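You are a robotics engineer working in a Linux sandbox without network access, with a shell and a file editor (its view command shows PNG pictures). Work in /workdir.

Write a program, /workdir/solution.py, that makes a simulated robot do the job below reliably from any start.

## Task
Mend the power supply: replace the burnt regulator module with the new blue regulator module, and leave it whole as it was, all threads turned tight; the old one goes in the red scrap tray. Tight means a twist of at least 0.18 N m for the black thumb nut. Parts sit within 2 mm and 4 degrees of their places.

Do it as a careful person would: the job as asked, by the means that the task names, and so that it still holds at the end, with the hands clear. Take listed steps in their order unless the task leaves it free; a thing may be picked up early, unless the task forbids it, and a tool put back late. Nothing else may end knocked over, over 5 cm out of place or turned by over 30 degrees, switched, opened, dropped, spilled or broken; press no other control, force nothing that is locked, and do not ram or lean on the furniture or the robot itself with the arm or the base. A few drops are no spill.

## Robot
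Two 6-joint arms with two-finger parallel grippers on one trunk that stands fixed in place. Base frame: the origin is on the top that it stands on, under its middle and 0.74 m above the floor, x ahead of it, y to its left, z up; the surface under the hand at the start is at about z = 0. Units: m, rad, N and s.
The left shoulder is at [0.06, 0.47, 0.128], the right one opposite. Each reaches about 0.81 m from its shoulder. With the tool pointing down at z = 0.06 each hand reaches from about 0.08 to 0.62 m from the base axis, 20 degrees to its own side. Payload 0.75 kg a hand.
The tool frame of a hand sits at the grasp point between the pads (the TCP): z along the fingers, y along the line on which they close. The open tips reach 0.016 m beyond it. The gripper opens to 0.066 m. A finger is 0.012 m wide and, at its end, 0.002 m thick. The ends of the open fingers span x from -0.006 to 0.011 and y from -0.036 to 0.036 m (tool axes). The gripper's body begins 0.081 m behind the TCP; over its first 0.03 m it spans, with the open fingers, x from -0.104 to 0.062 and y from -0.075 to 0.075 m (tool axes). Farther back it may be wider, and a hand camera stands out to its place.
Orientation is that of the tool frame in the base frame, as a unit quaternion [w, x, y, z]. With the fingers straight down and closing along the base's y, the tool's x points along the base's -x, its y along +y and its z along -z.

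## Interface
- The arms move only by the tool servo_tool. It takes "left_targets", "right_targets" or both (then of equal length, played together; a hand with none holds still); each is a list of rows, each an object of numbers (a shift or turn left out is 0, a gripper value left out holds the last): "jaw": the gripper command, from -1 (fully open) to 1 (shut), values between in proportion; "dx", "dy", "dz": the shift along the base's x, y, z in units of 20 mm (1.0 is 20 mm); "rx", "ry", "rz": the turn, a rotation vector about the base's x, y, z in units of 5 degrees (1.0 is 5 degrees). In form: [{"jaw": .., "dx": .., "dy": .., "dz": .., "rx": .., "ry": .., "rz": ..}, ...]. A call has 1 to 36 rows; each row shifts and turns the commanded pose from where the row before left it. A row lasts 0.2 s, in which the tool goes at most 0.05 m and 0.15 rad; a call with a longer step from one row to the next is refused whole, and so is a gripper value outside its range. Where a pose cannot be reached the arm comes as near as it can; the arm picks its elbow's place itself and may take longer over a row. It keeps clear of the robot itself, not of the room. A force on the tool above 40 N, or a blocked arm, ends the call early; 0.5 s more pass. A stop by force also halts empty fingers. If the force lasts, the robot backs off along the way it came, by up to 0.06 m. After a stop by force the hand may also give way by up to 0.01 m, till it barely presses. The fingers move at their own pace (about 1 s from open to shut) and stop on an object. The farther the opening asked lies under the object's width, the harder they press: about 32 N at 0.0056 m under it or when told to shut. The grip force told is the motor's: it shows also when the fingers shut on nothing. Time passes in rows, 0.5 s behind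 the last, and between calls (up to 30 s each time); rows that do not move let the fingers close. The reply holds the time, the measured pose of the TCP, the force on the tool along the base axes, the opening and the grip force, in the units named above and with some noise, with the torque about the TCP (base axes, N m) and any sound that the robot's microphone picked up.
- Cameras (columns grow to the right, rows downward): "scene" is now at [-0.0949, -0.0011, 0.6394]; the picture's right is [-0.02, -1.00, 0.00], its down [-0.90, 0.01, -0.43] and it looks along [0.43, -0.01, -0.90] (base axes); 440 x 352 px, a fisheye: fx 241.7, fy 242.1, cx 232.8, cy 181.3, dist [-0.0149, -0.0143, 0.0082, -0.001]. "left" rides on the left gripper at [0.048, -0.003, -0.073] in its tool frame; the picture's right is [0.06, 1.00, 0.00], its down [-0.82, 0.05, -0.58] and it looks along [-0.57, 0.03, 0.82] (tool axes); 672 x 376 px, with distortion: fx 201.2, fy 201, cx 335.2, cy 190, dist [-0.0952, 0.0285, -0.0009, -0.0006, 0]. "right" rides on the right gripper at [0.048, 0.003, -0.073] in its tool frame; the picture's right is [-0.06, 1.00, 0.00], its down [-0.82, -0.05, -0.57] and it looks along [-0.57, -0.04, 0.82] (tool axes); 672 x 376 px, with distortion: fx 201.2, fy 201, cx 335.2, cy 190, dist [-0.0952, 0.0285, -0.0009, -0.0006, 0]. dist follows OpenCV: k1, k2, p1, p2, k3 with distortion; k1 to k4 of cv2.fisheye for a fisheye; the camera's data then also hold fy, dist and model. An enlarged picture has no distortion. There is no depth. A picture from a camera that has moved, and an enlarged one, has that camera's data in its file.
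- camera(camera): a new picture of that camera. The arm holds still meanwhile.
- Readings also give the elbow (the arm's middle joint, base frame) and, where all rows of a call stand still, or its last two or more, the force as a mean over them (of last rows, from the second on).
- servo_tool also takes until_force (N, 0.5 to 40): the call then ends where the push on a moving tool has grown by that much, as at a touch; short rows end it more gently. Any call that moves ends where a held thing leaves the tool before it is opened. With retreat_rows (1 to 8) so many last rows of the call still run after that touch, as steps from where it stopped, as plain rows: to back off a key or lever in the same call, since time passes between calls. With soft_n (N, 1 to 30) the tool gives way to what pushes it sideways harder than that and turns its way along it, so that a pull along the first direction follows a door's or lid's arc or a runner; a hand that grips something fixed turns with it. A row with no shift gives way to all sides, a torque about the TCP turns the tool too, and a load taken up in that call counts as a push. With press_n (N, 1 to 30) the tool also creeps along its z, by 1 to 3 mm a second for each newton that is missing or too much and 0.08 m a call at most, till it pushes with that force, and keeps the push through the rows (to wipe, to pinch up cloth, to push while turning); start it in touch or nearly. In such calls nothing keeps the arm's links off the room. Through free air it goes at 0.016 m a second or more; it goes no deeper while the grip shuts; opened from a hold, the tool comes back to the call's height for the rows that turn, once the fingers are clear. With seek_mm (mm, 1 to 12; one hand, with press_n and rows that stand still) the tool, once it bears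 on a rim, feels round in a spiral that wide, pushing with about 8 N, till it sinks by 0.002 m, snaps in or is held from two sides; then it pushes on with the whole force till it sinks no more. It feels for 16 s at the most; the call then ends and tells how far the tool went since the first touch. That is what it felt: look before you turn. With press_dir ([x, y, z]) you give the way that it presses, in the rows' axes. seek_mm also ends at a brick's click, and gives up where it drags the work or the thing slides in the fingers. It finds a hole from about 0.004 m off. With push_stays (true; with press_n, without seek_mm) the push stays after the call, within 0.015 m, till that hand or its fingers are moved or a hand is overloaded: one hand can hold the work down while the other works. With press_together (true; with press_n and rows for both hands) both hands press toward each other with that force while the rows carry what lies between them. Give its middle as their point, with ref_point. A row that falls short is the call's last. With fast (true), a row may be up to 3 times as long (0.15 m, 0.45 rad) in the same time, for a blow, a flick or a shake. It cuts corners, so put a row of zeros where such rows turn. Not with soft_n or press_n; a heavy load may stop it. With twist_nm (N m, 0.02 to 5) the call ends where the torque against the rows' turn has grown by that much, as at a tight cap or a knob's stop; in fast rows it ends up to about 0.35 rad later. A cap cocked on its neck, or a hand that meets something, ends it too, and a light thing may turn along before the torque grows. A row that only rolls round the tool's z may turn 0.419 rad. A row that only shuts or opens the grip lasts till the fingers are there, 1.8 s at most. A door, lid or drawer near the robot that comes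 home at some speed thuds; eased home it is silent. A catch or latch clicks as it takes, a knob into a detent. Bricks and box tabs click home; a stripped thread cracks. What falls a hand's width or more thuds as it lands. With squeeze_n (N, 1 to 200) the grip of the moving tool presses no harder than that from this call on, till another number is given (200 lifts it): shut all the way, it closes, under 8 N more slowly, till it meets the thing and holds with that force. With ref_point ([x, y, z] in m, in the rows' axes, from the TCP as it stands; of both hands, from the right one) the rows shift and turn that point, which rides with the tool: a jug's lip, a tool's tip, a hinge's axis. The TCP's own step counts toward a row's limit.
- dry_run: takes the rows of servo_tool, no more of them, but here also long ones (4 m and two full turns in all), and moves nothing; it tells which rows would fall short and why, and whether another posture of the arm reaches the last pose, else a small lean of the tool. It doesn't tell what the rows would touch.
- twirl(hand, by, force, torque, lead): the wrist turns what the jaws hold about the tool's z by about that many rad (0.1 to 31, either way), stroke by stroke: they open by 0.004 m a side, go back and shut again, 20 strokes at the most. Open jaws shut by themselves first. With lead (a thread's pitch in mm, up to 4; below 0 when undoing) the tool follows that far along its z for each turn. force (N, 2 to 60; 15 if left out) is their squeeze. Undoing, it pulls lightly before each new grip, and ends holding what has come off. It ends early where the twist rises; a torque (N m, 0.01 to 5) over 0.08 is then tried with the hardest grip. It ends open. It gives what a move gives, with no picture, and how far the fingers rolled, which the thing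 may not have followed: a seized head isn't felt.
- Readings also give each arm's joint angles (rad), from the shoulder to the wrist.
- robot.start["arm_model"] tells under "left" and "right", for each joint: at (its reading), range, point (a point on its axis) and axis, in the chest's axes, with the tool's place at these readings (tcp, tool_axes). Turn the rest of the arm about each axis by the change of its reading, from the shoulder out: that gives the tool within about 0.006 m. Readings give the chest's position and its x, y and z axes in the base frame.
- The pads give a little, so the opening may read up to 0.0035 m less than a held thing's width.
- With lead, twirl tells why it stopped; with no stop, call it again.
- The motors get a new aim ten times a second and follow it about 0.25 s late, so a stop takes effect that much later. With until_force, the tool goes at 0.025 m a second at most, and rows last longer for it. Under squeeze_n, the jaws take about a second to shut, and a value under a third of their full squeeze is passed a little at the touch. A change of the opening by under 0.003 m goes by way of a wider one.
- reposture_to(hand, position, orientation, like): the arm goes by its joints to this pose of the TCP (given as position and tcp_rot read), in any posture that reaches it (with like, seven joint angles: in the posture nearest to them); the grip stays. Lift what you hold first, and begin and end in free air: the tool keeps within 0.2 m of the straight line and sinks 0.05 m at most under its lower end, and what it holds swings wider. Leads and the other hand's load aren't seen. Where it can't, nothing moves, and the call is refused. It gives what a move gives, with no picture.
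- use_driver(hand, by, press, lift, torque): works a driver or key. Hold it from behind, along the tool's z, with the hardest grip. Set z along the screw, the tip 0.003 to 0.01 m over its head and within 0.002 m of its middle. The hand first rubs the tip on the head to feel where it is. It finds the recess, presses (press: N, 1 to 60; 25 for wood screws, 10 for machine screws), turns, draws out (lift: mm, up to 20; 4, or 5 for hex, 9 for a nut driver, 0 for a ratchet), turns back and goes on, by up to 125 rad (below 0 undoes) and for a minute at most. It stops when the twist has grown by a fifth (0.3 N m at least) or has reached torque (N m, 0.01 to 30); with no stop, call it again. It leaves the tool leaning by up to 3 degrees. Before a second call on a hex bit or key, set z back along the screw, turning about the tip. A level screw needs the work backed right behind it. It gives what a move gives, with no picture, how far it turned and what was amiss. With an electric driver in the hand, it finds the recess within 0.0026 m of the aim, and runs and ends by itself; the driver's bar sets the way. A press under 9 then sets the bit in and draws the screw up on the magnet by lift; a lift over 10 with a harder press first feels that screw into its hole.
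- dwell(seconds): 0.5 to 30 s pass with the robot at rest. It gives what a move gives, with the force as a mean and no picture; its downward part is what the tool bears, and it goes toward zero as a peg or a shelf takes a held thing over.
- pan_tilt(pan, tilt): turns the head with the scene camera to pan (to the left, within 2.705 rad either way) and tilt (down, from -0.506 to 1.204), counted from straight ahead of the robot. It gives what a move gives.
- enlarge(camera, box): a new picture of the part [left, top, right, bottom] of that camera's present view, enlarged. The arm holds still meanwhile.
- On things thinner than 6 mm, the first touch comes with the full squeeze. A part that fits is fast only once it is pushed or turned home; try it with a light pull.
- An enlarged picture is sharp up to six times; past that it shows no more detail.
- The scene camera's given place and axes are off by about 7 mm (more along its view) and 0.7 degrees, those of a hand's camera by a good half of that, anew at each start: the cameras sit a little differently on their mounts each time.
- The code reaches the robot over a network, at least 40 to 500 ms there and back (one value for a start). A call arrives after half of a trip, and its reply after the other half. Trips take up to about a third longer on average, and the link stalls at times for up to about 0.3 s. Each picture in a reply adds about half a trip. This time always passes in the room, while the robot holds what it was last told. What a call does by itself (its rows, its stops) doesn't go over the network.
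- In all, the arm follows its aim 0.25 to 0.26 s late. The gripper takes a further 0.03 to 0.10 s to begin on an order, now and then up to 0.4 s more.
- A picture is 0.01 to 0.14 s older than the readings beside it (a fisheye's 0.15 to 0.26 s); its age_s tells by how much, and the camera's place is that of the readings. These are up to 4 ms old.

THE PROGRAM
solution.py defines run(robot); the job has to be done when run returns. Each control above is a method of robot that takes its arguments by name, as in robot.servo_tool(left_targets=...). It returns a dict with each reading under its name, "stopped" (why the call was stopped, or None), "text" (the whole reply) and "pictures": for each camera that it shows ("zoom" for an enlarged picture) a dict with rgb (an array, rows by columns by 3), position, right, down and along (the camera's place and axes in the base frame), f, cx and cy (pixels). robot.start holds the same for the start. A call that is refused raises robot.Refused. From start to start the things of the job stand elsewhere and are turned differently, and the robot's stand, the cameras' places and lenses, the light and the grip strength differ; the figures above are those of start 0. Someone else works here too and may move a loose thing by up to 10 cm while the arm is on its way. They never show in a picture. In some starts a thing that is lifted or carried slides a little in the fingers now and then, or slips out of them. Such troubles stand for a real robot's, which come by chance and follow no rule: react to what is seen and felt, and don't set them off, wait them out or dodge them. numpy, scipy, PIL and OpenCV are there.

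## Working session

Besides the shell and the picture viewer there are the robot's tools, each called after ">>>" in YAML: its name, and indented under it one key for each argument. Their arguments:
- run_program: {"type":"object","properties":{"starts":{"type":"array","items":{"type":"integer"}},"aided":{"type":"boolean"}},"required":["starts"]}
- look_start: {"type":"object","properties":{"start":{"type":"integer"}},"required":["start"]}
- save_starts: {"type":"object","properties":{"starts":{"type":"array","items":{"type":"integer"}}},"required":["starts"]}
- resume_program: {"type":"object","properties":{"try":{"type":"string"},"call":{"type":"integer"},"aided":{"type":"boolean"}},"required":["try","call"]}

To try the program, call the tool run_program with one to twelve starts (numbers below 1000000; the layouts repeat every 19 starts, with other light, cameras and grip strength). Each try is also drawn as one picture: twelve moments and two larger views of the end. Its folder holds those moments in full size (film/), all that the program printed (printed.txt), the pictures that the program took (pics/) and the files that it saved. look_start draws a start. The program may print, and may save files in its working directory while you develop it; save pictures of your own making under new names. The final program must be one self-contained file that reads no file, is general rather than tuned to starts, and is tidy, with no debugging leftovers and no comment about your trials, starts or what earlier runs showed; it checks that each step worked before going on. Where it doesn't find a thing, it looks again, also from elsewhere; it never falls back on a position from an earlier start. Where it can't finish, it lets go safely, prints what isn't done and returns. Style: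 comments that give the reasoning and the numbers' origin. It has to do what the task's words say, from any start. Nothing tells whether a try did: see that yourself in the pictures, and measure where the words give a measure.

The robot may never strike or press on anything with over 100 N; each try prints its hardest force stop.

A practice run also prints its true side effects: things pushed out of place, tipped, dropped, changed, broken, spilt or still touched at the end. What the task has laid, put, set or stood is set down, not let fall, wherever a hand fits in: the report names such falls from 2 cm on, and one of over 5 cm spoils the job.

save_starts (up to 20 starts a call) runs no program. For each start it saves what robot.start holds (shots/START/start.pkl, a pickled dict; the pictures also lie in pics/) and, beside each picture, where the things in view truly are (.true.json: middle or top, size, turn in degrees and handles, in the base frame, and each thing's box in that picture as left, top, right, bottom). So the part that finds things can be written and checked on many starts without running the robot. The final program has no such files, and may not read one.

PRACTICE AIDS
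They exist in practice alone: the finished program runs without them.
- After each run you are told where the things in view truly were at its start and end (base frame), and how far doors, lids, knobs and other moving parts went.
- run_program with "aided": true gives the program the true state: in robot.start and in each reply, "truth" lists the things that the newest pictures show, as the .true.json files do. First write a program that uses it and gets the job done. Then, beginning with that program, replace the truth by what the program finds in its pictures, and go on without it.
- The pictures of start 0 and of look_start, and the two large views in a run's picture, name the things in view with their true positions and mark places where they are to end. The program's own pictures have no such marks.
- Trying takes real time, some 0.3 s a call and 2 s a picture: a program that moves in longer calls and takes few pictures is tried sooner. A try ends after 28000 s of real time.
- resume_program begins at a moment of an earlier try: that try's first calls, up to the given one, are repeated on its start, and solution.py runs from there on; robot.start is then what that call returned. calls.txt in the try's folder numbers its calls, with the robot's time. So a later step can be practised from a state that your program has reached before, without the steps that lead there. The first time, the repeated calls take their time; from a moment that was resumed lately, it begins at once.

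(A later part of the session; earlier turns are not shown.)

>>> run_program:
  starts: [57,60,67,71,72,73]
  aided: true

```text
start 57: the program ran to its end; ended at 1140 s after 652 calls; force stops 0; side effects: psu cover is still touched; picture: runs/058_start57/film.png
truly, at the start (base frame, m): power supply chassis middle [0.314, 0.06, 0.042], turned -56.0 degrees; power supply cover middle [0.314, 0.06, 0.053], turned -56.0 degrees; blue regulator module middle [0.395, 0.209, 0.01], turned -114.0 degrees; black thumb nut middle [0.282, 0.108, 0.079], turned -56.0 degrees; black thumb nut middle [0.346, 0.012, 0.079], turned -56.0 degrees; red scrap tray top [0.43, 0.325, 0.004], turned -47.0 degrees; holding bar middle [0.34, -0.423, 0.018], turned -90.0 degrees; pink bar rest middle [0.34, -0.423, 0.007], turned -90.0 degrees; red scrap tray middle [0.43, 0.325, 0.014], turned 133.0 degrees; pink module holder middle [0.285, 0.265, 0.011], turned -90.0 degrees; computer leaflet middle [0.614, -0.298, 0.133], turned -90.0 degrees; power supply leaflet middle [0.654, 0.173, 0.133], turned -84.0 degrees; green blade fuse middle [0.452, -0.172, 0.024], turned -90.0 degrees; program card middle [0.394, -0.127, 0.044], turned -90.0 degrees; sound card middle [0.362, -0.127, 0.044], turned -90.0 degrees; processor card middle [0.33, -0.127, 0.044], turned -90.0 degrees
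truly, at the end (base frame, m): power supply chassis middle [0.291, 0.073, 0.042], turned -42.0 degrees; power supply cover middle [0.111, -0.006, 0.08], turned 71.0 degrees; blue regulator module middle [0.314, 0.058, 0.041], turned -43.0 degrees; black thumb nut middle [0.098, 0.079, 0.007], turned -50.0 degrees; black thumb nut middle [0.375, 0.19, 0.007], turned -65.0 degrees; burnt regulator module middle [0.429, 0.319, 0.022], turned -169.0 degrees; red scrap tray top [0.43, 0.325, 0.004], turned -47.0 degrees; memory card middle [0.234, -0.127, 0.044], turned -90.0 degrees; video card middle [0.266, -0.127, 0.044], turned -90.0 degrees; serial card middle [0.298, -0.127, 0.044], turned -90.0 degrees; processor card middle [0.33, -0.127, 0.044], turned -90.0 degrees; pink card holder middle [0.315, -0.127, 0.018], turned -90.0 degrees; holding bar middle [0.34, -0.423, 0.018], turned -90.0 degrees; pink bar rest middle [0.34, -0.423, 0.007], turned -90.0 degrees; sound card middle [0.362, -0.127, 0.044], turned -90.0 degrees; program card middle [0.394, -0.127, 0.044], turned -90.0 degrees
trouble: the new module is not where it was
looking for the new module again
trouble: the cover slipped out of the fingers
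looking for the cover again
trouble: no clear way for the hand
trouble: there is no room to lay the cover aside
trouble: there is no room to lay the cover aside
trouble: there is no room to lay the cover aside
trouble: there is no room to lay the cover aside
trouble: there is no room to lay the cover aside
FAILED 8 put the cover on 652 Trouble('gave up')

start 60: the program ran to its end; ended at 1455 s after 931 calls; force stops 0; side effects: none; picture: runs/058_start60/film.png
truly, at the start (base frame, m): power supply chassis middle [0.254, 0.08, 0.042], turned -64.0 degrees; power supply cover middle [0.254, 0.08, 0.053], turned -64.0 degrees; blue regulator module middle [0.407, 0.017, 0.01], turned -5.0 degrees; black thumb nut middle [0.229, 0.132, 0.079], turned -64.0 degrees; black thumb nut middle [0.279, 0.027, 0.079], turned -64.0 degrees; red scrap tray top [0.427, 0.232, 0.004], turned 79.0 degrees; serial card middle [0.298, -0.127, 0.044], turned -90.0 degrees; video card middle [0.266, -0.127, 0.044], turned -90.0 degrees; processor card middle [0.33, -0.127, 0.044], turned -90.0 degrees; memory card middle [0.234, -0.127, 0.044], turned -90.0 degrees; sound card middle [0.362, -0.127, 0.044], turned -90.0 degrees; program card middle [0.394, -0.127, 0.044], turned -90.0 degrees; pink card holder middle [0.315, -0.127, 0.018], turned -90.0 degrees; spacer sleeve middle [0.452, -0.078, 0.046], turned 90.0 degrees; spacer sleeve middle [0.452, -0.124, 0.046], turned 90.0 degrees; pink module holder middle [0.285, 0.265, 0.011], turned -90.0 degrees
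truly, at the end (base frame, m): power supply chassis middle [0.257, 0.078, 0.042], turned -67.0 degrees; power supply cover middle [0.257, 0.078, 0.053], turned -67.0 degrees; blue regulator module middle [0.272, 0.054, 0.042], turned -67.0 degrees; black thumb nut middle [0.234, 0.131, 0.079], turned 153.0 degrees; black thumb nut middle [0.28, 0.024, 0.079], turned 57.0 degrees; burnt regulator module middle [0.431, 0.215, 0.022], turned 180.0 degrees; red scrap tray top [0.427, 0.232, 0.004], turned 79.0 degrees; pink module holder middle [0.285, 0.265, 0.011], turned -90.0 degrees; red scrap tray middle [0.427, 0.232, 0.014], turned -101.0 degrees; holding bar middle [0.34, -0.423, 0.018], turned -90.0 degrees; pink bar rest middle [0.34, -0.423, 0.007], turned -90.0 degrees; power supply leaflet middle [0.6, 0.206, 0.133], turned -92.0 degrees; spacer sleeve middle [0.452, -0.078, 0.046], turned 90.0 degrees; video card middle [0.266, -0.127, 0.044], turned -90.0 degrees; serial card middle [0.298, -0.127, 0.044], turned -90.0 degrees; memory card middle [0.234, -0.127, 0.044], turned -90.0 degrees
trouble: no clear way for the hand
trouble: no clear way for the hand
trouble: no clear way for the hand
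a thumb nut is tightened to 0.27 N m
looking for a thumb nut again
a thumb nut is tightened to 0.33 N m

start 67: the program ran to its end; ended at 934 s after 597 calls; force stops 0; side effects: none; picture: runs/058_start67/film.png
truly, at the start (base frame, m): power supply chassis middle [0.202, 0.102, 0.042], turned -54.0 degrees; power supply cover middle [0.202, 0.102, 0.053], turned -54.0 degrees; blue regulator module middle [0.409, 0.232, 0.01], turned 0.0 degrees; black thumb nut middle [0.168, 0.149, 0.079], turned -54.0 degrees; black thumb nut middle [0.235, 0.055, 0.079], turned -54.0 degrees; red scrap tray top [0.417, 0.105, 0.004], turned -78.0 degrees; holding bar middle [0.34, -0.423, 0.018], turned -90.0 degrees; pink bar rest middle [0.34, -0.423, 0.007], turned -90.0 degrees; computer leaflet middle [0.614, -0.298, 0.133], turned -90.0 degrees; green blade fuse middle [0.452, -0.172, 0.024], turned -90.0 degrees; program card middle [0.394, -0.127, 0.044], turned -90.0 degrees; sound card middle [0.362, -0.127, 0.044], turned -90.0 degrees; processor card middle [0.33, -0.127, 0.044], turned -90.0 degrees; pink module holder middle [0.408, 0.287, 0.011], turned -105.0 degrees; spacer sleeve middle [0.452, -0.124, 0.046], turned 90.0 degrees; serial card middle [0.298, -0.127, 0.044], turned -90.0 degrees
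truly, at the end (base frame, m): power supply chassis middle [0.199, 0.109, 0.042], turned -48.0 degrees; power supply cover middle [0.199, 0.108, 0.053], turned -48.0 degrees; blue regulator module middle [0.221, 0.092, 0.042], turned -47.0 degrees; black thumb nut middle [0.261, 0.281, 0.007], turned -23.0 degrees; black thumb nut middle [0.042, 0.141, 0.007], turned -96.0 degrees; burnt regulator module middle [0.409, 0.082, 0.022], turned 160.0 degrees; red scrap tray top [0.417, 0.104, 0.004], turned -78.0 degrees; holding bar middle [0.34, -0.423, 0.018], turned -90.0 degrees; pink bar rest middle [0.34, -0.423, 0.007], turned -90.0 degrees; memory card middle [0.234, -0.127, 0.044], turned -90.0 degrees; video card middle [0.266, -0.127, 0.044], turned -90.0 degrees; serial card middle [0.298, -0.127, 0.044], turned -90.0 degrees; processor card middle [0.33, -0.127, 0.044], turned -90.0 degrees; red scrap tray middle [0.417, 0.104, 0.014], turned 102.0 degrees; sound card middle [0.362, -0.127, 0.044], turned -90.0 degrees; pink card holder middle [0.315, -0.127, 0.018], turned -90.0 degrees
trouble: no clear way for the hand
trouble: no clear way for the hand
trouble: no clear way for the hand
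trouble: no clear way for the hand
trouble: no clear way for the hand
trouble: no clear way for the hand
FAILED 9 fasten the first nut 597 Trouble('gave up')

start 71: the program ran to its end; ended at 1433 s after 866 calls; force stops 0; side effects: none; picture: runs/058_start71/film.png
truly, at the start (base frame, m): power supply chassis middle [0.246, 0.155, 0.042], turned -84.0 degrees; power supply cover middle [0.246, 0.155, 0.053], turned -84.0 degrees; blue regulator module middle [0.397, 0.144, 0.01], turned 145.0 degrees; black thumb nut middle [0.241, 0.212, 0.079], turned -84.0 degrees; black thumb nut middle [0.252, 0.097, 0.079], turned -84.0 degrees; red scrap tray top [0.352, 0.368, 0.004], turned 129.0 degrees; holding bar middle [0.29, -0.323, 0.018], turned -90.0 degrees; pink bar rest middle [0.29, -0.323, 0.007], turned -90.0 degrees; red scrap tray middle [0.352, 0.368, 0.014], turned -51.0 degrees; power supply leaflet middle [0.583, 0.319, 0.133], turned -98.0 degrees; pink module holder middle [0.235, 0.365, 0.011], turned -90.0 degrees; computer leaflet middle [0.564, -0.198, 0.133], turned -90.0 degrees; green blade fuse middle [0.402, -0.072, 0.024], turned -90.0 degrees
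truly, at the end (base frame, m): power supply chassis middle [0.238, 0.169, 0.042], turned -86.0 degrees; power supply cover middle [0.238, 0.17, 0.053], turned -86.0 degrees; blue regulator module middle [0.245, 0.142, 0.042], turned -86.0 degrees; black thumb nut middle [0.234, 0.227, 0.079], turned -106.0 degrees; black thumb nut middle [0.241, 0.111, 0.079], turned -35.0 degrees; burnt regulator module middle [0.376, 0.359, 0.022], turned -138.0 degrees; red scrap tray top [0.352, 0.368, 0.004], turned 129.0 degrees; spacer sleeve middle [0.402, 0.022, 0.046], turned 90.0 degrees; holding bar middle [0.29, -0.323, 0.018], turned -90.0 degrees; red scrap tray middle [0.352, 0.368, 0.014], turned -51.0 degrees; pink module holder middle [0.235, 0.365, 0.011], turned -90.0 degrees; pink bar rest middle [0.29, -0.323, 0.007], turned -90.0 degrees; sound card middle [0.312, -0.027, 0.044], turned -90.0 degrees; program card middle [0.344, -0.027, 0.044], turned -90.0 degrees; processor card middle [0.28, -0.027, 0.044], turned -90.0 degrees; serial card middle [0.248, -0.027, 0.044], turned -90.0 degrees
trouble: the cover slipped out of the fingers
looking for the cover again
a thumb nut is tightened to 0.29 N m
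a thumb nut is tightened to 0.28 N m

start 72: the program ran to its end; ended at 1247 s after 802 calls; force stops 0; side effects: none; picture: runs/058_start72/film.png
truly, at the start (base frame, m): power supply chassis middle [0.29, 0.037, 0.042], turned -88.0 degrees; power supply cover middle [0.29, 0.037, 0.053], turned -88.0 degrees; blue regulator module middle [0.437, 0.025, 0.01], turned 91.0 degrees; black thumb nut middle [0.288, 0.095, 0.079], turned -88.0 degrees; black thumb nut middle [0.292, -0.021, 0.079], turned -88.0 degrees; red scrap tray top [0.419, 0.23, 0.004], turned -84.0 degrees; video card middle [0.266, -0.127, 0.044], turned -90.0 degrees; serial card middle [0.298, -0.127, 0.044], turned -90.0 degrees; memory card middle [0.234, -0.127, 0.044], turned -90.0 degrees; processor card middle [0.33, -0.127, 0.044], turned -90.0 degrees; pink module holder middle [0.285, 0.265, 0.011], turned -90.0 degrees; sound card middle [0.362, -0.127, 0.044], turned -90.0 degrees; program card middle [0.394, -0.127, 0.044], turned -90.0 degrees; red scrap tray middle [0.419, 0.23, 0.014], turned 96.0 degrees; pink card holder middle [0.315, -0.127, 0.018], turned -90.0 degrees; spacer sleeve middle [0.452, -0.078, 0.046], turned 90.0 degrees
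truly, at the end (base frame, m): power supply chassis middle [0.285, 0.043, 0.042], turned -87.0 degrees; power supply cover middle [0.286, 0.043, 0.053], turned -87.0 degrees; black thumb nut middle [0.283, 0.101, 0.079], turned 37.0 degrees; black thumb nut middle [0.288, -0.015, 0.079], turned -7.0 degrees; burnt regulator module middle [0.422, 0.219, 0.022], turned -160.0 degrees; red scrap tray top [0.419, 0.23, 0.004], turned -84.0 degrees; pink module holder middle [0.285, 0.265, 0.011], turned -90.0 degrees; red scrap tray middle [0.419, 0.23, 0.014], turned 96.0 degrees; holding bar middle [0.34, -0.423, 0.018], turned -90.0 degrees; pink bar rest middle [0.34, -0.423, 0.007], turned -90.0 degrees; power supply leaflet middle [0.623, 0.209, 0.133], turned -86.0 degrees; spacer sleeve middle [0.452, -0.078, 0.046], turned 90.0 degrees; serial card middle [0.298, -0.127, 0.044], turned -90.0 degrees; processor card middle [0.33, -0.127, 0.044], turned -90.0 degrees; video card middle [0.266, -0.127, 0.044], turned -90.0 degrees; memory card middle [0.234, -0.127, 0.044], turned -90.0 degrees
a thumb nut is tightened to 0.37 N m
a thumb nut is tightened to 0.32 N m

start 73: the program ran to its end; ended at 1425 s after 810 calls; force stops 0; side effects: none; picture: runs/058_start73/film.png
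truly, at the start (base frame, m): power supply chassis middle [0.211, 0.09, 0.042], turned -105.0 degrees; power supply cover middle [0.211, 0.09, 0.053], turned -105.0 degrees; blue regulator module middle [0.363, 0.157, 0.01], turned -150.0 degrees; black thumb nut middle [0.227, 0.146, 0.079], turned -105.0 degrees; black thumb nut middle [0.196, 0.034, 0.079], turned -105.0 degrees; red scrap tray top [0.381, 0.288, 0.004], turned 103.0 degrees; holding bar middle [0.29, -0.423, 0.018], turned -90.0 degrees; pink bar rest middle [0.29, -0.423, 0.007], turned -90.0 degrees; computer leaflet middle [0.564, -0.298, 0.133], turned -90.0 degrees; green blade fuse middle [0.402, -0.172, 0.024], turned -90.0 degrees; pink module holder middle [0.235, 0.265, 0.011], turned -90.0 degrees; red scrap tray middle [0.381, 0.288, 0.014], turned -77.0 degrees; program card middle [0.344, -0.127, 0.044], turned -90.0 degrees; spacer sleeve middle [0.402, -0.124, 0.046], turned 90.0 degrees; sound card middle [0.312, -0.127, 0.044], turned -90.0 degrees; pink peg holder middle [0.402, -0.128, 0.013], turned -90.0 degrees
truly, at the end (base frame, m): power supply chassis middle [0.203, 0.102, 0.042], turned -107.0 degrees; power supply cover middle [0.204, 0.102, 0.053], turned -107.0 degrees; blue regulator module middle [0.2, 0.074, 0.042], turned -107.0 degrees; black thumb nut middle [0.221, 0.157, 0.079], turned 1.0 degrees; black thumb nut middle [0.186, 0.047, 0.079], turned -17.0 degrees; burnt regulator module middle [0.381, 0.284, 0.022], turned 151.0 degrees; red scrap tray top [0.382, 0.288, 0.004], turned 103.0 degrees; pink module holder middle [0.235, 0.265, 0.011], turned -90.0 degrees; red scrap tray middle [0.382, 0.288, 0.014], turned -77.0 degrees; holding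 bar middle [0.29, -0.423, 0.018], turned -90.0 degrees; pink bar rest middle [0.29, -0.423, 0.007], turned -90.0 degrees; power supply leaflet middle [0.577, 0.258, 0.133], turned -87.0 degrees; spacer sleeve middle [0.402, -0.078, 0.046], turned 90.0 degrees; computer leaflet middle [0.564, -0.298, 0.133], turned -90.0 degrees; sound card middle [0.312, -0.127, 0.044], turned -90.0 degrees; processor card middle [0.28, -0.127, 0.044], turned -90.0 degrees
a thumb nut is tightened to 0.29 N m
a thumb nut is tightened to 0.30 N m
```

```bash
cd /workdir; ./S 058 220; grep -a "=====" runs/058_start67/log.txt
```

```text
## 058_start57
[117] TROUBLE the new module is not where it was 6 [ line 1858, in turn_new_module, i, line 1830, in arrange, luti, line 1464, in take, n.py, line 1435, in reach_for, i, line 1414, in confirm]
[480] !! servo_tool [heard: pop] 
[552] !! servo_tool [heard: snap] 
[585] !! servo_tool [] stopped in row 11 (left hand): the held thing left the tool; the comma
[586] TROUBLE the cover slipped out of the fingers 6 [y, line 2131, in put_cover_on, ti, line 1211, in travel, soluti, line 1228, in go, uti, line 1223, in check, .py, line 1480, in check_hold]
[642] TROUBLE no clear way for the hand 6 [y, line 2120, in put_cover_on, ti, line 1869, in settle, i, line 1832, in arrange, , line 1510, in set_down, ti, line 1210, in travel]
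[644] TROUBLE there is no room to lay the cover aside 3 [i, line 2252, in recover, n.py, line 1933, in lay_aside]
[646] TROUBLE there is no room to lay the cover aside 5 [y, line 2120, in put_cover_on, ti, line 1869, in settle, i, line 1817, in arrange, n.py, line 1933, in lay_aside]
[648] TROUBLE there is no room to lay the cover aside 3 [i, line 2252, in recover, n.py, line 1933, in lay_aside]
[650] TROUBLE there is no room to lay the cover aside 5 [y, line 2120, in put_cover_on, ti, line 1869, in settle, i, line 1817, in arrange, n.py, line 1933, in lay_aside]
[652] TROUBLE there is no room to lay the cover aside 3 [i, line 2252, in recover, n.py, line 1933, in lay_aside]
## 058_start60
[460] !! servo_tool [heard: pop] 
[529] !! servo_tool [heard: snap] 
[609] TROUBLE no clear way for the hand 7 [, line 2237, in <lambda>, .py, line 2186, in fasten_nut, n.py, line 2167, in start_nut, luti, line 1464, in take, n.py, line 1434, in reach_for, ti, line 1210, in travel]
[614] TROUBLE no clear way for the hand 7 [, line 2237, in <lambda>, .py, line 2186, in fasten_nut, n.py, line 2167, in start_nut, luti, line 1464, in take, n.py, line 1434, in reach_for, ti, line 1210, in travel]
[619] TROUBLE no clear way for the hand 7 [, line 2237, in <lambda>, .py, line 2186, in fasten_nut, n.py, line 2167, in start_nut, luti, line 1464, in take, n.py, line 1434, in reach_for, ti, line 1210, in travel]
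[709] !! servo_tool [] stopped in row 33 (left hand): the torque grew by the amount asked; th
[858] !! servo_tool [] stopped in row 33 (left hand): the torque grew by the amount asked; th
[931] ===== end 1455.2 cpu 70.3789
## 058_start67
[424] !! servo_tool [heard: pop] 
[494] !! servo_tool [heard: snap] 
[572] TROUBLE no clear way for the hand 7 [, line 2237, in <lambda>, .py, line 2186, in fasten_nut, n.py, line 2167, in start_nut, luti, line 1464, in take, n.py, line 1434, in reach_for, ti, line 1210, in travel]
[577] TROUBLE no clear way for the hand 7 [, line 2237, in <lambda>, .py, line 2186, in fasten_nut, n.py, line 2167, in start_nut, luti, line 1464, in take, n.py, line 1434, in reach_for, ti, line 1210, in travel]
[582] TROUBLE no clear way for the hand 7 [, line 2237, in <lambda>, .py, line 2186, in fasten_nut, n.py, line 2167, in start_nut, luti, line 1464, in take, n.py, line 1434, in reach_for, ti, line 1210, in travel]
[587] TROUBLE no clear way for the hand 7 [, line 2237, in <lambda>, .py, line 2186, in fasten_nut, n.py, line 2167, in start_nut, luti, line 1464, in take, n.py, line 1434, in reach_for, ti, line 1210, in travel]
[592] TROUBLE no clear way for the hand 7 [, line 2237, in <lambda>, .py, line 2186, in fasten_nut, n.py, line 2167, in start_nut, luti, line 1464, in take, n.py, line 1434, in reach_for, ti, line 1210, in travel]
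[597] TROUBLE no clear way for the hand 7 [, line 2237, in <lambda>, .py, line 2186, in fasten_nut, n.py, line 2167, in start_nut, luti, line 1464, in take, n.py, line 1434, in reach_for, ti, line 1210, in travel]
## 058_start71
[403] !! servo_tool [heard: pop] 
[505] !! servo_tool [heard: snap] 
[536] !! servo_tool [] stopped in row 8 (left hand): the held thing left the tool; the comman
[537] TROUBLE the cover slipped out of the fingers 6 [y, line 2131, in put_cover_on, ti, line 1211, in travel, soluti, line 1228, in go, uti, line 1223, in check, .py, line 1480, in check_hold]
[727] !! servo_tool [] stopped in row 31 (left hand): the torque grew by the amount asked; th
[838] !! servo_tool [] stopped in row 28 (left hand): the torque grew by the amount asked; th
[866] ===== end 1433.0 cpu 74.1291
## 058_start72
[391] !! servo_tool [heard: pop] 
[465] !! servo_tool [heard: snap] 
[658] !! servo_tool [] stopped in row 33 (left hand): the torque grew by the amount asked; th
[774] !! servo_tool [] stopped in row 26 (left hand): the torque grew by the amount asked; th
[802] ===== end 1246.5 cpu 67.0201
## 058_start73
[422] !! servo_tool [heard: pop] 
[509] !! servo_tool [heard: snap] 
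[671] !! servo_tool [] stopped in row 34 (left hand): the torque grew by the amount asked; th
[774] !! servo_tool [] stopped in row 33 (left hand): the torque grew by the amount asked; th
[810] ===== end 1424.7 cpu 57.6272
[0] ===== 0 get ready 0 cpu 0.46
[73] ===== 1 bring the supply within reach 122.7 cpu 20.9333
[100] ===== 2 turn the new module on its side 161.9 cpu 24.4059
[157] ===== 3 undo the first nut 270.2 cpu 44.2618
[261] ===== 4 undo the second nut 444.4 cpu 59.4333
[356] ===== 5 lift the cover off 604.1 cpu 72.4375
[392] ===== 6 put the burnt module in the scrap tray 655.9 cpu 74.5716
[448] ===== 7 plug the new module in 728.7 cpu 76.2584
[501] ===== 8 put the cover on 806.6 cpu 82.3003
[568] ===== 9 fasten the first nut 895.3 cpu 84.4909
```

```bash
cd /workdir && cat src/d_arm.py
```

```text
# ---------------------------------------------------------------- the arm

FULL_OPENING = 66 * MM
# Friction lets each joint rest anywhere in a band round its command: the measured half widths (rad).
BAND = np.array([2, 15, 6, 2, 3, 2]) * 1e-3
SAG = np.array([0, 0.045, 0.03, 0, 0, 0])
STILL = {"dx": 0.0}


class Arm:
    """One arm and its camera. Poses are true ones: the joints' zero errors are allowed for."""

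    def __init__(self, robot, side):
        start = robot.start
        self.robot, self.side = robot, side
        self.chain = Chain(start["arm_model"][side], frame(start["chest position"], square(start["chest axes"])))
        self.lens = start["pictures"][side]
        self.zero = np.zeros(6)
        self.note(start)
        self.told_mount = self.mount = inverse(self.chain.pose(self.reading)) @ camera_pose(self.lens)
        self.bias = np.zeros(6)
        self.forget_command()
        self.sightings = []

    def note(self, reply):
        """Take in a reply. The tool's pose is read more finely than the joints are."""
        self.reply = reply
        w, x, y, z = reply[self.side + "_tcp_rot"]
        pose = frame(reply[self.side + "_position"], Rotation.from_quat([x, y, z, w]).as_matrix())
        coarse = np.array(reply[self.side + "_joint angles"])[Chain.MOVING]
        fine = self.chain.solve(pose, coarse)
        self.reading = coarse if fine is None else fine
        self.opening = reply[self.side + "_gripper_width"]
        self.grip_force = reply[self.side + "_grasp_force"]
        force, torque = (np.array(reply[self.side + name]) for name in ("_wrist_force", "_wrist_torque"))
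        self.twist = -torque @ pose[:3, 2]  # against a roll about z
        # The upward force on the tool, less what the joints' friction (measured: 1.5 N m) accounts for.
        drag = 1.5 / norm((pose[:3, 3] - self.chain.points[1])[:2])
        self.load = force[2] - np.clip(force[2], -drag, drag)
        self.force, self.torque = force, torque  #D
        self.snapped = "snap" in reply["text"]
        return reply

    @property
    def joints(self):
        return self.reading + self.zero

    @property
    def pose(self):
        return self.chain.pose(self.joints)

    def posture(self, pose, margin=0.04):
        """Elbow-up joint angles for a pose, or None if it is out of comfortable reach."""
        out = pose[:3, 3] - 0.2 * pose[:3, 2] - self.chain.points[1]
        if norm(out) > 0.598:  # the wrist, 0.2 m behind the TCP, gets 0.606 m from the shoulder
            return None
        waist = np.arctan2(out[1], out[0]) * self.chain.axes[0, 2]
        seed = np.array([waist, 0.2, 1.3, 0, 1.6, 0])
        seed[5] = turn_vector(inverse(self.chain.pose(seed)) @ pose)[2] * self.roll_sign
        joints = self.chain.solve(pose, seed)
        if joints is not None and joints[4] < 0:  # the same pose with the wrist bent the usual way
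            joints = self.chain.solve(pose, joints * (1, 1, 1, 1, -1, 1) + (0, 0, 0, np.pi, 0, np.pi))
        if joints is None:
            return None
        joints = (joints + np.pi) % (2 * np.pi) - np.pi
        reading = joints - self.zero
        inside = ((reading > self.chain.low + margin) & (reading < self.chain.high - margin)).all()
        # Bent farther, the wrist would bring the gripper's bracket or its rail against the forearm.
        bent = 0.3 < joints[4] < (2.1 if abs(joints[5]) < 1.7 else 1.83)
        return joints if inside and bent and joints[2] < 2.65 else None

    # ---- moving

    def rows(self, commands):
        """servo_tool's rows for a series of joint commands."""
        rows, last = [], self.chain.pose(self.command)
        for self.command in commands:
            pose = self.chain.pose(self.command)
            step = gap(last, pose)
            count = int(max(norm(step[:3]) / 0.048, norm(step[3:]) / 0.145)) + 1
            values = np.r_[step[:3] / 0.02, step[3:] / (5 * DEG)] / count
            rows += [dict(zip(("dx", "dy", "dz", "rx", "ry", "rz"), map(float, values))) for _ in range(count)]
            last = pose
        return rows

    def play(self, rows, **options):
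        """Run rows; returns why they were stopped, or None."""
        for first in range(0, len(rows), 36):
            reply = self.note(self.robot.servo_tool(**{self.side + "_targets": rows[first:first + 36]}, **options))
            KLOG.append((self.command, self.reading, self.force, self.torque, first + 36 >= len(rows), reply["stopped"]))  #D
            if reply["stopped"] or "out of reach" in reply["text"]:
                self.forget_command()
                return reply["stopped"] or "the arm fell short"
        return None

    def forget_command(self):
        """After a stop the command lies about where the arm is."""
        self.command, self.way, self.anchored = self.reading, np.zeros(6), False

    def anchor(self):
        """Rows are steps from the last command; this move on the spot makes that command known."""
        self.command, self.way = self.reading + self.sag(self.joints) + self.bias, np.zeros(6)
        pose = self.chain.pose(self.command)
        x, y, z, w = Rotation.from_matrix(pose[:3, :3]).as_quat().tolist()
        like = np.insert(self.command, 2, 0).tolist()
        self.note(self.robot.reposture_to(hand=self.side, position=pose[:3, 3].tolist(), orientation=[w, x, y, z], like=like))
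        self.anchored = True

    def sag(self, joints):
        """What the commands need to carry the arm's own weight."""
        _, points, ways = self.chain.links(joints)
        return SAG * np.cross(ways, points[4] - points)[:, 2]

    def commands(self, path):
        """Commands that lead each joint by its sag and friction, so that it follows a joint path."""
        commands, turned_at = [], self.joints
        for joints in path:
            moving = np.abs(joints - turned_at) > 2e-3
            self.way = np.where(moving, np.sign(joints - turned_at), self.way)
            turned_at = np.where(moving, joints, turned_at)
            commands.append(joints - self.zero + self.sag(joints) + self.bias + self.way * BAND)
        return commands

    def follow(self, path, free=True, **options):
        """Follow a joint path. In free air, what the arm falls short by is allowed for from then on."""
        before = self.joints
        stopped = self.play(self.rows(self.commands(path)) + [STILL], **options)
        if free and not stopped:
            short = np.clip(path[-1] - self.joints, -0.03, 0.03) * ((np.abs(self.joints - before) > 3e-3) | (BAND < 0.01))
            self.bias = np.clip(self.bias + 0.7 * short, -0.06, 0.06)
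        return stopped

    def line(self, goal, stride=0.02, start=None):
        """The joint path of a straight move, in strides of that length (m) for each row."""
        joints = self.joints if start is None else start
        origin = self.chain.pose(joints)
        step = gap(origin, goal)
        count = int(max(norm(step[:3]) / stride, norm(step[3:]) / min(0.12, 8 * stride))) + 1
        path = []
        for k in range(1, count + 1):
            joints = self.chain.solve(between(origin, goal, k / count), joints)
            if joints is None:
                raise Trouble("a pose on the way is out of reach")
            path.append(joints)
        return path

    def swing(self, goal, start=None):
        """The joint path to a posture, straight in the joints and eased at both ends."""
        start = self.joints if start is None else start
        step = gap(self.chain.pose(start), self.chain.pose(goal))
        count = int(1.3 * max(norm(step[:3]) / 0.04, norm(step[3:]) / 0.14, np.abs(goal - start).max() / 0.14)) + 2
        parts = np.arange(1, count + 1) / count
        parts = 0.5 * parts + 0.25 * (1 - np.cos(np.pi * parts))
        return [start + part * (goal - start) for part in parts]

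    def move(self, goal, stride=0.02, **options):
        return self.follow(self.line(goal, stride), **options)

    def trim(self, goal, way, within, tries):
        """Nudge the tool onto the line that runs through a pose near by in a direction, to within (m) of it.

        The shoulder, whose friction is by far the greatest, stays where it is. Its command
        twitches inside its band, for the robot ignores steps under 1.5 mm.
        """
        way = unit(np.array(way, float))
        weights = np.zeros((6, 6))
        weights[:3, :3], weights[3:, 3:] = np.eye(3) - 0.85 * np.outer(way, way), 0.04 * np.eye(3)
        for attempt in range(tries + 1):
            pose, jacobian = self.chain.jacobian(self.joints)
            error = gap(pose, goal)
            error[:3] -= way * (error[:3] @ way)
            if attempt == tries or norm(error[:3]) < within * (1 + attempt / tries) and norm(error[3:]) < 0.7 * DEG:
                return
            step = np.insert(np.linalg.lstsq(weights @ np.delete(jacobian, 1, 1), weights @ error)[0], 1, 0)
            turning = np.where(np.abs(step) > 7e-4, np.sign(step), self.way)
            command = self.command + 0.6 * step + 0.5 * (turning - self.way) * BAND
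            self.bias += 0.3 * step
            self.way = turning
            twitch = np.array([0, -0.009 * (self.way[1] or 1), 0, 0, 0, 0])
            if self.play(self.rows([command + twitch, command]) + [STILL]):
                raise Trouble("the hand was stopped")

    def steer(self, line, rise):
        """Take a small step up or down the upright line through a pose, against the drift from it.

        The step is added to the command as it stands, so a pressure on the work is kept.
        """
        pose, jacobian = self.chain.jacobian(self.joints)
        step = 0.55 * gap(pose, line)
        step[2] = rise
        change = np.linalg.solve(jacobian, step)
        way = np.where(np.abs(change) > 7e-4, np.sign(change), self.way)
        command, self.way = self.command + change + 0.5 * (way - self.way) * BAND * (1, 0, 1, 1, 1, 1), way
        return self.play(self.rows([command]) + [STILL])

    def relax(self):
        """Rows that put the shoulder's command in the middle of its band, so that it does not creep."""
        rows = self.rows([self.command - self.way * BAND * (0, 1, 0, 0, 0, 0)])
        self.way = self.way * (1, 0, 1, 1, 1, 1)
        return rows

    def roll_rows(self, angle, stride=0.4):
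        """Rows that turn the last joint alone, by an angle about the tool's z."""
        pose = self.chain.pose(self.command)
        count = int(abs(angle) / stride) + 1
        step = pose[:3, 2] * angle / count / (5 * DEG)
        self.command = self.command + np.r_[np.zeros(5), angle * self.roll_sign]
        self.way = np.r_[self.way[:5], np.sign(angle * self.roll_sign)]
        return [dict(zip(("rx", "ry", "rz"), map(float, step))) for _ in range(count)]

    def roll_to(self, angle, stride=0.4, **options):
        """Turn the last joint to an angle about the tool's z; returns why it was stopped, or None."""
        return self.play(self.roll_rows(angle - self.command[5] * self.roll_sign, stride), **options)

    @property
    def roll_sign(self):
        return np.sign(self.chain.axes[5] @ self.chain.tool[:3, 2])

    def jaws(self, opening, **options):
        self.play([{"jaw": float(np.clip(1 - 2 * opening / FULL_OPENING, -1, 1))}], **options)
        return self.opening

    # ---- seeing

    def look(self, points=None, margin=0.01):
        """An enlarged picture that takes in some points and a margin (m) round them."""
        lens = self.lens
        size = np.array(lens["rgb"].shape[1::-1])
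        low, high = np.zeros(2), size
        if points is not None:
            local = place(inverse(self.pose @ self.mount), points)
            local[:, 2] = np.maximum(local[:, 2], np.maximum(0.5 * norm(local[:, :2]), 0.01))
            matrix = np.array([[lens["f"], 0, lens["cx"]], [0, lens["fy"], lens["cy"]], [0, 0, 1]])
            pixels = cv2.projectPoints(local, np.zeros(3), np.zeros(3), matrix, np.array(lens["dist"], float))[0][:, 0]
            pad = margin * lens["f"] / local[:, 2].mean()
            half = np.maximum(np.ptp(pixels, axis=0) / 2 + pad, size / 12)  # sharp up to six times
            half = np.minimum(half, size / 2)
            middle = np.clip((pixels.min(0) + pixels.max(0)) / 2, half, size - half)
            low, high = middle - half, middle + half
        picture = self.robot.enlarge(camera=self.side, box=[int(v) for v in (*low, *high)])["pictures"]["zoom"]
        reading = self.chain.solve(camera_pose(picture) @ inverse(self.told_mount), self.reading)
        if reading is not None:
            self.reading = reading
        return View(picture, self.pose @ self.mount, self.pose, self.reading, self.opening)

    # ---- calibrating

    def sight_fingers(self):
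        """Find the camera's true place on the hand from the two fingertips."""
        edges = finger_edges(self.opening)
        view = self.look(place(self.pose, edges[:, :3]), 8 * MM)

        def fit_from(guess):
            return Fit([view], guess, lambda *_: edges, np.array([4, 2.5, 1.5, 0.6, 0.3]) * MM,
                       (5 * MM,) * 3 + (DEG,) * 3)

        starts = itertools.product(range(-16, 17, 4), range(-8, 9, 4), (-6, 0, 6))
        best = max((fit_from(view.tool @ shift(*np.array(start) * MM)) for start in starts), key=lambda fit: fit.share)
        best = fit_from(best.pose)
        if best.share > 0.85:
            self.sight(best, None)
        return best.share > 0.85

    def sight(self, fit, name):
        """Keep a fit of a thing that stands on the table (or of the fingers) for calibrate."""
        spread = np.linalg.inv(fit.stiffness + np.eye(6)) + np.diag(np.square([0.15 * MM] * 3 + [0.08 * DEG] * 3))
        view = fit.views[0]
        self.sightings.append((name, view.joints, inverse(view.pose) @ fit.pose,
                               np.linalg.cholesky(np.linalg.inv(spread)).T))

    def calibrate(self):
        """Solve for the joints' zeros and the camera's mount; returns the poses of the things seen."""
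        starts = {name: self.chain.pose(joints + self.zero) @ self.mount @ seen
                  for name, joints, seen, _ in self.sightings if name}
        names = list(starts)

        def misses(x):
            mount = self.told_mount @ nudge(x[6:12])
            things = dict(zip(names, x[12:].reshape(-1, 3)))
            # Expected errors, from the robot's description: 2 degrees a joint, 4 mm and 0.4 degrees at the camera.
            result = [x[:6] / (2 * DEG), x[6:9] / (4 * MM), x[9:12] / (0.4 * DEG)]
            for name, joints, seen, weight in self.sightings:
                model = inverse(self.chain.pose(joints + x[:6])) @ standing(*things[name]) if name else np.eye(4)
                miss = inverse(mount @ seen) @ model
                result.append(weight @ np.r_[miss[:3, 3], turn_vector(miss)])
            return np.concatenate(result)

        error = inverse(self.told_mount) @ self.mount
        x = np.r_[self.zero, error[:3, 3], turn_vector(error),
                  np.ravel([(*starts[n][:2, 3], heading(starts[n])) for n in names])]
        x = least_squares(misses, x, x_scale=0.01, max_nfev=8).x
        solution = least_squares(misses, x, x_scale=0.01, loss="cauchy", f_scale=3, max_nfev=8)
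        x = solution.x
        self.zero, self.mount = x[:6], self.told_mount @ nudge(x[6:12])
        self.misfit = solution.fun[12:].reshape(-1, 6)
        return {name: standing(*values) for name, values in zip(names, x[12:].reshape(-1, 3))}
```

```bash
cd /workdir && awk '{ if (match($0,/^\[[0-9]+\]/)) c=substr($0,2,RLENGTH-2)+0; if (c>=560 && c<=585) print }' runs/058_start67/log.txt | grep -av "\] down" | cut -c1-170; echo; awk '{ if (match($0,/^\[[0-9]+\]/)) c=substr($0,2,RLENGTH-2)+0; if (c>=603 && c<=630) print }' runs/058_start60/log.txt | grep -av "\] down" | cut -c1-170; sed -n 1,200p src/e_bench.py
```

```text
[562]    truth the cover [196.36 106.96  52.69] off [-2.64 -1.04 -0.31] yaw -48.0
[564] travel 5 9 18
[568]   fit cover (312, 312, array([-0.26, -0.57,  0.05, -0.01,  0.07,  0.05]))
[568]    truth the cover [196.16 106.4   52.74] off [-2.84 -1.6  -0.26] yaw -48.0
[568] cover on [196.   106.36  -0.01  -0.11   0.15 -47.9 ]
[568] ===== 9 fasten the first nut 895.3 cpu 84.4909
[568] travel 16 19 0
[571]   fit a thumb nut 88 0.83 0.9 [-0.33  0.22 -0.01  0.    0.01 -7.58]
[571]    truth a thumb nut [ 39.03 139.63   6.51] off [-2.97 -1.37 -0.49] yaw -96.0
[572] travel 16 27 -22
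[572] TROUBLE no clear way for the hand 7 ['on.py", line 2237, in <lambda>', '.py", line 2186, in fasten_nut', 'n.py", line 2167, in start_nut', 'lution.py", line 1464, i
[572] travel 16 5 0
[576]   fit a thumb nut 84 0.79 0.9 [-0.02 -0.34 -0.01 -0.    0.01  3.2 ]
[576]   fit a thumb nut 84 0.79 0.9 [ 0.95 -0.35 -0.01  0.   -0.01 -6.45]
[576]    truth a thumb nut [ 39.01 139.28   6.52] off [-2.99 -1.72 -0.48] yaw -96.0
[577] travel 16 27 -22
[577] TROUBLE no clear way for the hand 7 ['on.py", line 2237, in <lambda>', '.py", line 2186, in fasten_nut', 'n.py", line 2167, in start_nut', 'lution.py", line 1464, i
[577] travel 16 5 0
[581]   fit a thumb nut 93 0.86 0.9 [-0.08 -0.17 -0.01 -0.   -0.    6.85]
[581]    truth a thumb nut [ 38.93 139.11   6.51] off [-3.07 -1.89 -0.49] yaw -96.0
[582] travel 16 27 -22
[582] TROUBLE no clear way for the hand 7 ['on.py", line 2237, in <lambda>', '.py", line 2186, in fasten_nut', 'n.py", line 2167, in start_nut', 'lution.py", line 1464, i
[582] travel 16 5 0

[605]   fit cover (312, 312, array([ 0.03, -0.13,  0.09, -0.09,  0.24,  0.14]))
[605]    truth the cover [253.11  87.69  52.55] off [ 0.11 -3.31 -0.45] yaw -82.0
[605] cover on [252.74  87.61  -0.2   -0.36   0.27 -83.27]
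[605] ===== 9 fasten the first nut 894.5 cpu 59.2308
[605] travel 1 19 15
[608]   fit a thumb nut 71 0.66 0.89 [-0.33  0.19  0.02  0.02 -0.01  0.07]
[608]   fit a thumb nut 79 0.74 0.9 [ 0.04 -0.31 -0.01  0.03 -0.01  2.25]
[608]    truth a thumb nut [100.37 101.09   6.52] off [-0.63 -1.91 -0.48] yaw -106.0
[609] travel 16 49 -11
[609] TROUBLE no clear way for the hand 7 ['on.py", line 2237, in <lambda>', '.py", line 2186, in fasten_nut', 'n.py", line 2167, in start_nut', 'lution.py", line 1464, i
[609] travel 1 5 17
[613]   fit a thumb nut 86 0.8 0.9 [-0.2  -0.04 -0.04 -0.   -0.02  0.27]
[613]   fit a thumb nut 83 0.77 0.9 [ 0.11 -0.03 -0.05 -0.    0.   -0.41]
[613]    truth a thumb nut [100.16 101.06   6.47] off [-0.84 -1.94 -0.53] yaw -106.0
[614] travel 16 49 -11
[614] TROUBLE no clear way for the hand 7 ['on.py", line 2237, in <lambda>', '.py", line 2186, in fasten_nut', 'n.py", line 2167, in start_nut', 'lution.py", line 1464, i
[614] travel 1 5 18
[618]   fit a thumb nut 83 0.77 0.89 [ 0.26  0.25 -0.01  0.   -0.02  0.01]
[618]   fit a thumb nut 83 0.77 0.89 [ 0.26 -0.07 -0.02  0.   -0.02  0.03]
[618]    truth a thumb nut [100.42 101.31   6.46] off [-0.58 -1.69 -0.54] yaw -106.0
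[619] travel 16 49 -11
[619] TROUBLE no clear way for the hand 7 ['on.py", line 2237, in <lambda>', '.py", line 2186, in fasten_nut', 'n.py", line 2167, in start_nut', 'lution.py", line 1464, i
[619] travel 1 5 18
[623]   fit a thumb nut 85 0.78 0.89 [ 0.23 -0.1   0.    0.01 -0.02 -0.  ]
[623]   fit a thumb nut 85 0.78 0.89 [ 0.23 -0.11  0.    0.   -0.02 -0.  ]
[623]    truth a thumb nut [100.64 101.2    6.53] off [-0.36 -1.8  -0.47] yaw -106.0
[624] travel 16 31 0
[627]   fit a thumb nut 112 0.9 0.84 [-0.23 -0.27  0.06 -0.09  0.01  0.97]
[627]    truth a thumb nut [100.41 100.93   6.59] off [-0.59 -2.07 -0.41] yaw -106.0


# ---------------------------------------------------------------- the bench

def bare_mat(view, doubt):
    """The pixels that show bare mat, at least doubt (an angle) away from anything else."""
    brightness, blueness, greenness = np.moveaxis(view.beside_mat(), 2, 0)
    # Shadows keep the mat's hue within these bounds, and darken it by up to a half.
    mat = (np.abs(blueness) < 0.12) & (np.abs(greenness) < 0.04) & (brightness > -0.9)
    mat = cv2.morphologyEx(mat.astype(np.uint8), cv2.MORPH_OPEN, np.ones((5, 5), np.uint8))
    size = 2 * round(doubt * view.f) + 1
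    return cv2.erode(mat, cv2.getStructuringElement(cv2.MORPH_ELLIPSE, (size, size))) > 0


class Bench:
    """How high the things on the bench may reach, cell by cell.

    Wherever a camera sees bare mat, all the air along its ray is free. What no ray has
    cleared counts as solid.
    """

    CELL = 4 * MM
    CORNER = np.array([-0.2, -0.28, 0])
    SHAPE = (220, 215, 75)

    def __init__(self, views):
        cells = np.moveaxis(np.indices(self.SHAPE[:2]), 0, 2) * self.CELL + self.CORNER[:2]
        heights = np.full(self.SHAPE[:2], np.inf)
        masks = [bare_mat(view, (0.9 if view.tool is None else 0.3) * DEG) for view in views]
        for level in np.arange(0, 0.1, self.CELL):
            for view, mask in zip(views, masks):
                rest = np.nonzero(np.isinf(heights))
                pixels = view.project(np.insert(cells[rest], 2, level, 1))
                column, row = np.clip(pixels, 0, np.array(mask.shape[::-1]) - 1).round().astype(int).T
                heights[rest] = np.where(mask[row, column] & view.shows(pixels), level, np.inf)
        # The cards in their rack stand 0.09 m high; only the leaflets, which lean back at about
        # 60 degrees, rise above that.
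        inland = cv2.distanceTransform((heights > 0).astype(np.uint8), cv2.DIST_L2, 5) * self.CELL
        heights = np.minimum(heights, np.clip(1.9 * inland, 0.09, 0.27))
        self.heights = cv2.morphologyEx(heights.astype(np.float32), cv2.MORPH_CLOSE, np.ones((2, 2), np.uint8))
        self.heights[norm(cells) < 0.05] = 1  # the head's mast

    def footprint(self, points, margin=0.0):
        mask = np.zeros(self.SHAPE[:2], np.uint8)
        cells = ((points - self.CORNER)[:, 1::-1] / self.CELL).round().astype(np.int32)
        cv2.fillConvexPoly(mask, cv2.convexHull(cells), 1)
        return cv2.dilate(mask, np.ones((2 * round(margin / self.CELL) + 1,) * 2, np.uint8)) > 0

    def slope_from(self, thing):
        """The last resort for a thing that lies hard against something: take that to be a leaflet, which leans away."""
        away = cv2.distanceTransform(1 - self.footprint(place(thing.pose, thing.solid.corners)).astype(np.uint8), cv2.DIST_L2, 5)
        self.heights = np.minimum(self.heights, np.where(self.heights < 1, 1.9 * self.CELL * np.maximum(away - 2, 0), 1))

    def patches(self, earlier):
        """The areas and middles of the patches that were bare mat on an earlier map."""
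        fresh = (self.heights > 0) & (cv2.dilate(earlier, np.ones((5, 5), np.uint8)) == 0)
        fresh = cv2.morphologyEx(fresh.astype(np.uint8), cv2.MORPH_OPEN, np.ones((3, 3), np.uint8))
        _, _, stats, middles = cv2.connectedComponentsWithStats(fresh)
        return [(cells * self.CELL ** 2, self.CORNER + self.CELL * np.r_[middle[::-1], 0])
                for cells, middle in zip(stats[1:, cv2.CC_STAT_AREA], middles[1:])]

    def forget(self, thing):
        """Take a thing that has been recognised off the map: its own shape is known better."""
        self.heights[self.footprint(place(thing.pose, thing.solid.corners), 8 * MM)] = 0


class Space:
    """The distance (up to 4 cm) from any point to the bench's map and some things on it."""

    def __init__(self, bench, things):
        heights = bench.heights.copy()
        for thing in things:
            for bottom, top, _ in thing.solid.parts:
                corners = place(thing.pose, np.vstack([bottom, top]))
                heights = np.maximum(heights, bench.footprint(corners) * corners[:, 2].max())
        level = np.array([cv2.distanceTransform((heights <= (k + 0.25) * Bench.CELL).astype(np.uint8), cv2.DIST_L2, 5)
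                          for k in range(Bench.SHAPE[2])])
        self.level = level[0] * Bench.CELL
        level = np.minimum(level, 10) ** 2
        self.field = level.copy()
        for k in range(1, 10):
            np.minimum(self.field[k:], level[:-k] + k * k, out=self.field[k:])

    @staticmethod
    def cells(points):
        return np.clip(((points - Bench.CORNER) / Bench.CELL).round().astype(int), 0, np.array(Bench.SHAPE) - 1).T

    def clearance(self, points):
        x, y, z = self.cells(points)
        return np.sqrt(self.field[z, x, y].min()) * Bench.CELL

    def room(self, points):
        """The distance on the mat from each point to the nearest thing."""
        x, y, _ = self.cells(points)
        return self.level[x, y]


def block(low, high, spacing=13 * MM):
    """Points on the surface of a box."""
    axes = [np.linspace(a, b, int((b - a) / spacing) + 2) for a, b in zip(low, high)]
    points = np.array(list(itertools.product(*axes)))
    return points[(np.isclose(points, low) | np.isclose(points, high)).any(1)]


def hull(solid):
    return block(solid.corners.min(0), solid.corners.max(0))


def distance_to(solid, points):
    """How near some points, given in a solid's frame, come to the boxes round its parts."""
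    boxes = (np.vstack(part[:2]) for part in solid.parts)
    return min(norm(points - np.clip(points, corners.min(0), corners.max(0))).min() for corners in boxes)


# The gripper's body in the tool frame: rail, camera, bracket and motor (mm).
HAND_BODY = np.vstack([block(np.array(low) * MM, np.array(high) * MM) for low, high in (
    ((-28, -75, -98), (28, 75, -62)), ((28, -12, -90), (62, 12, -62)),
    ((-104, -25, -135), (-25, 25, -84)), ((-35, -35, -235), (35, 35, -95)))])


def hand_points(opening):
    """Points on the gripper's body and along the faces of both fingers, in the tool frame."""
    fingers = [finger_corners(opening, side).reshape(3, 4, 3) for side in (-1, 1)]
    rims = [np.hstack(np.linspace(finger, finger[:, (1, 3, 0, 2)], 3, endpoint=False)) for finger in fingers]
    along = [np.linspace(rim[k], rim[k + 1], 6).reshape(-1, 3) for rim in rims for k in (0, 1)]
    return np.vstack([HAND_BODY, *along])
```

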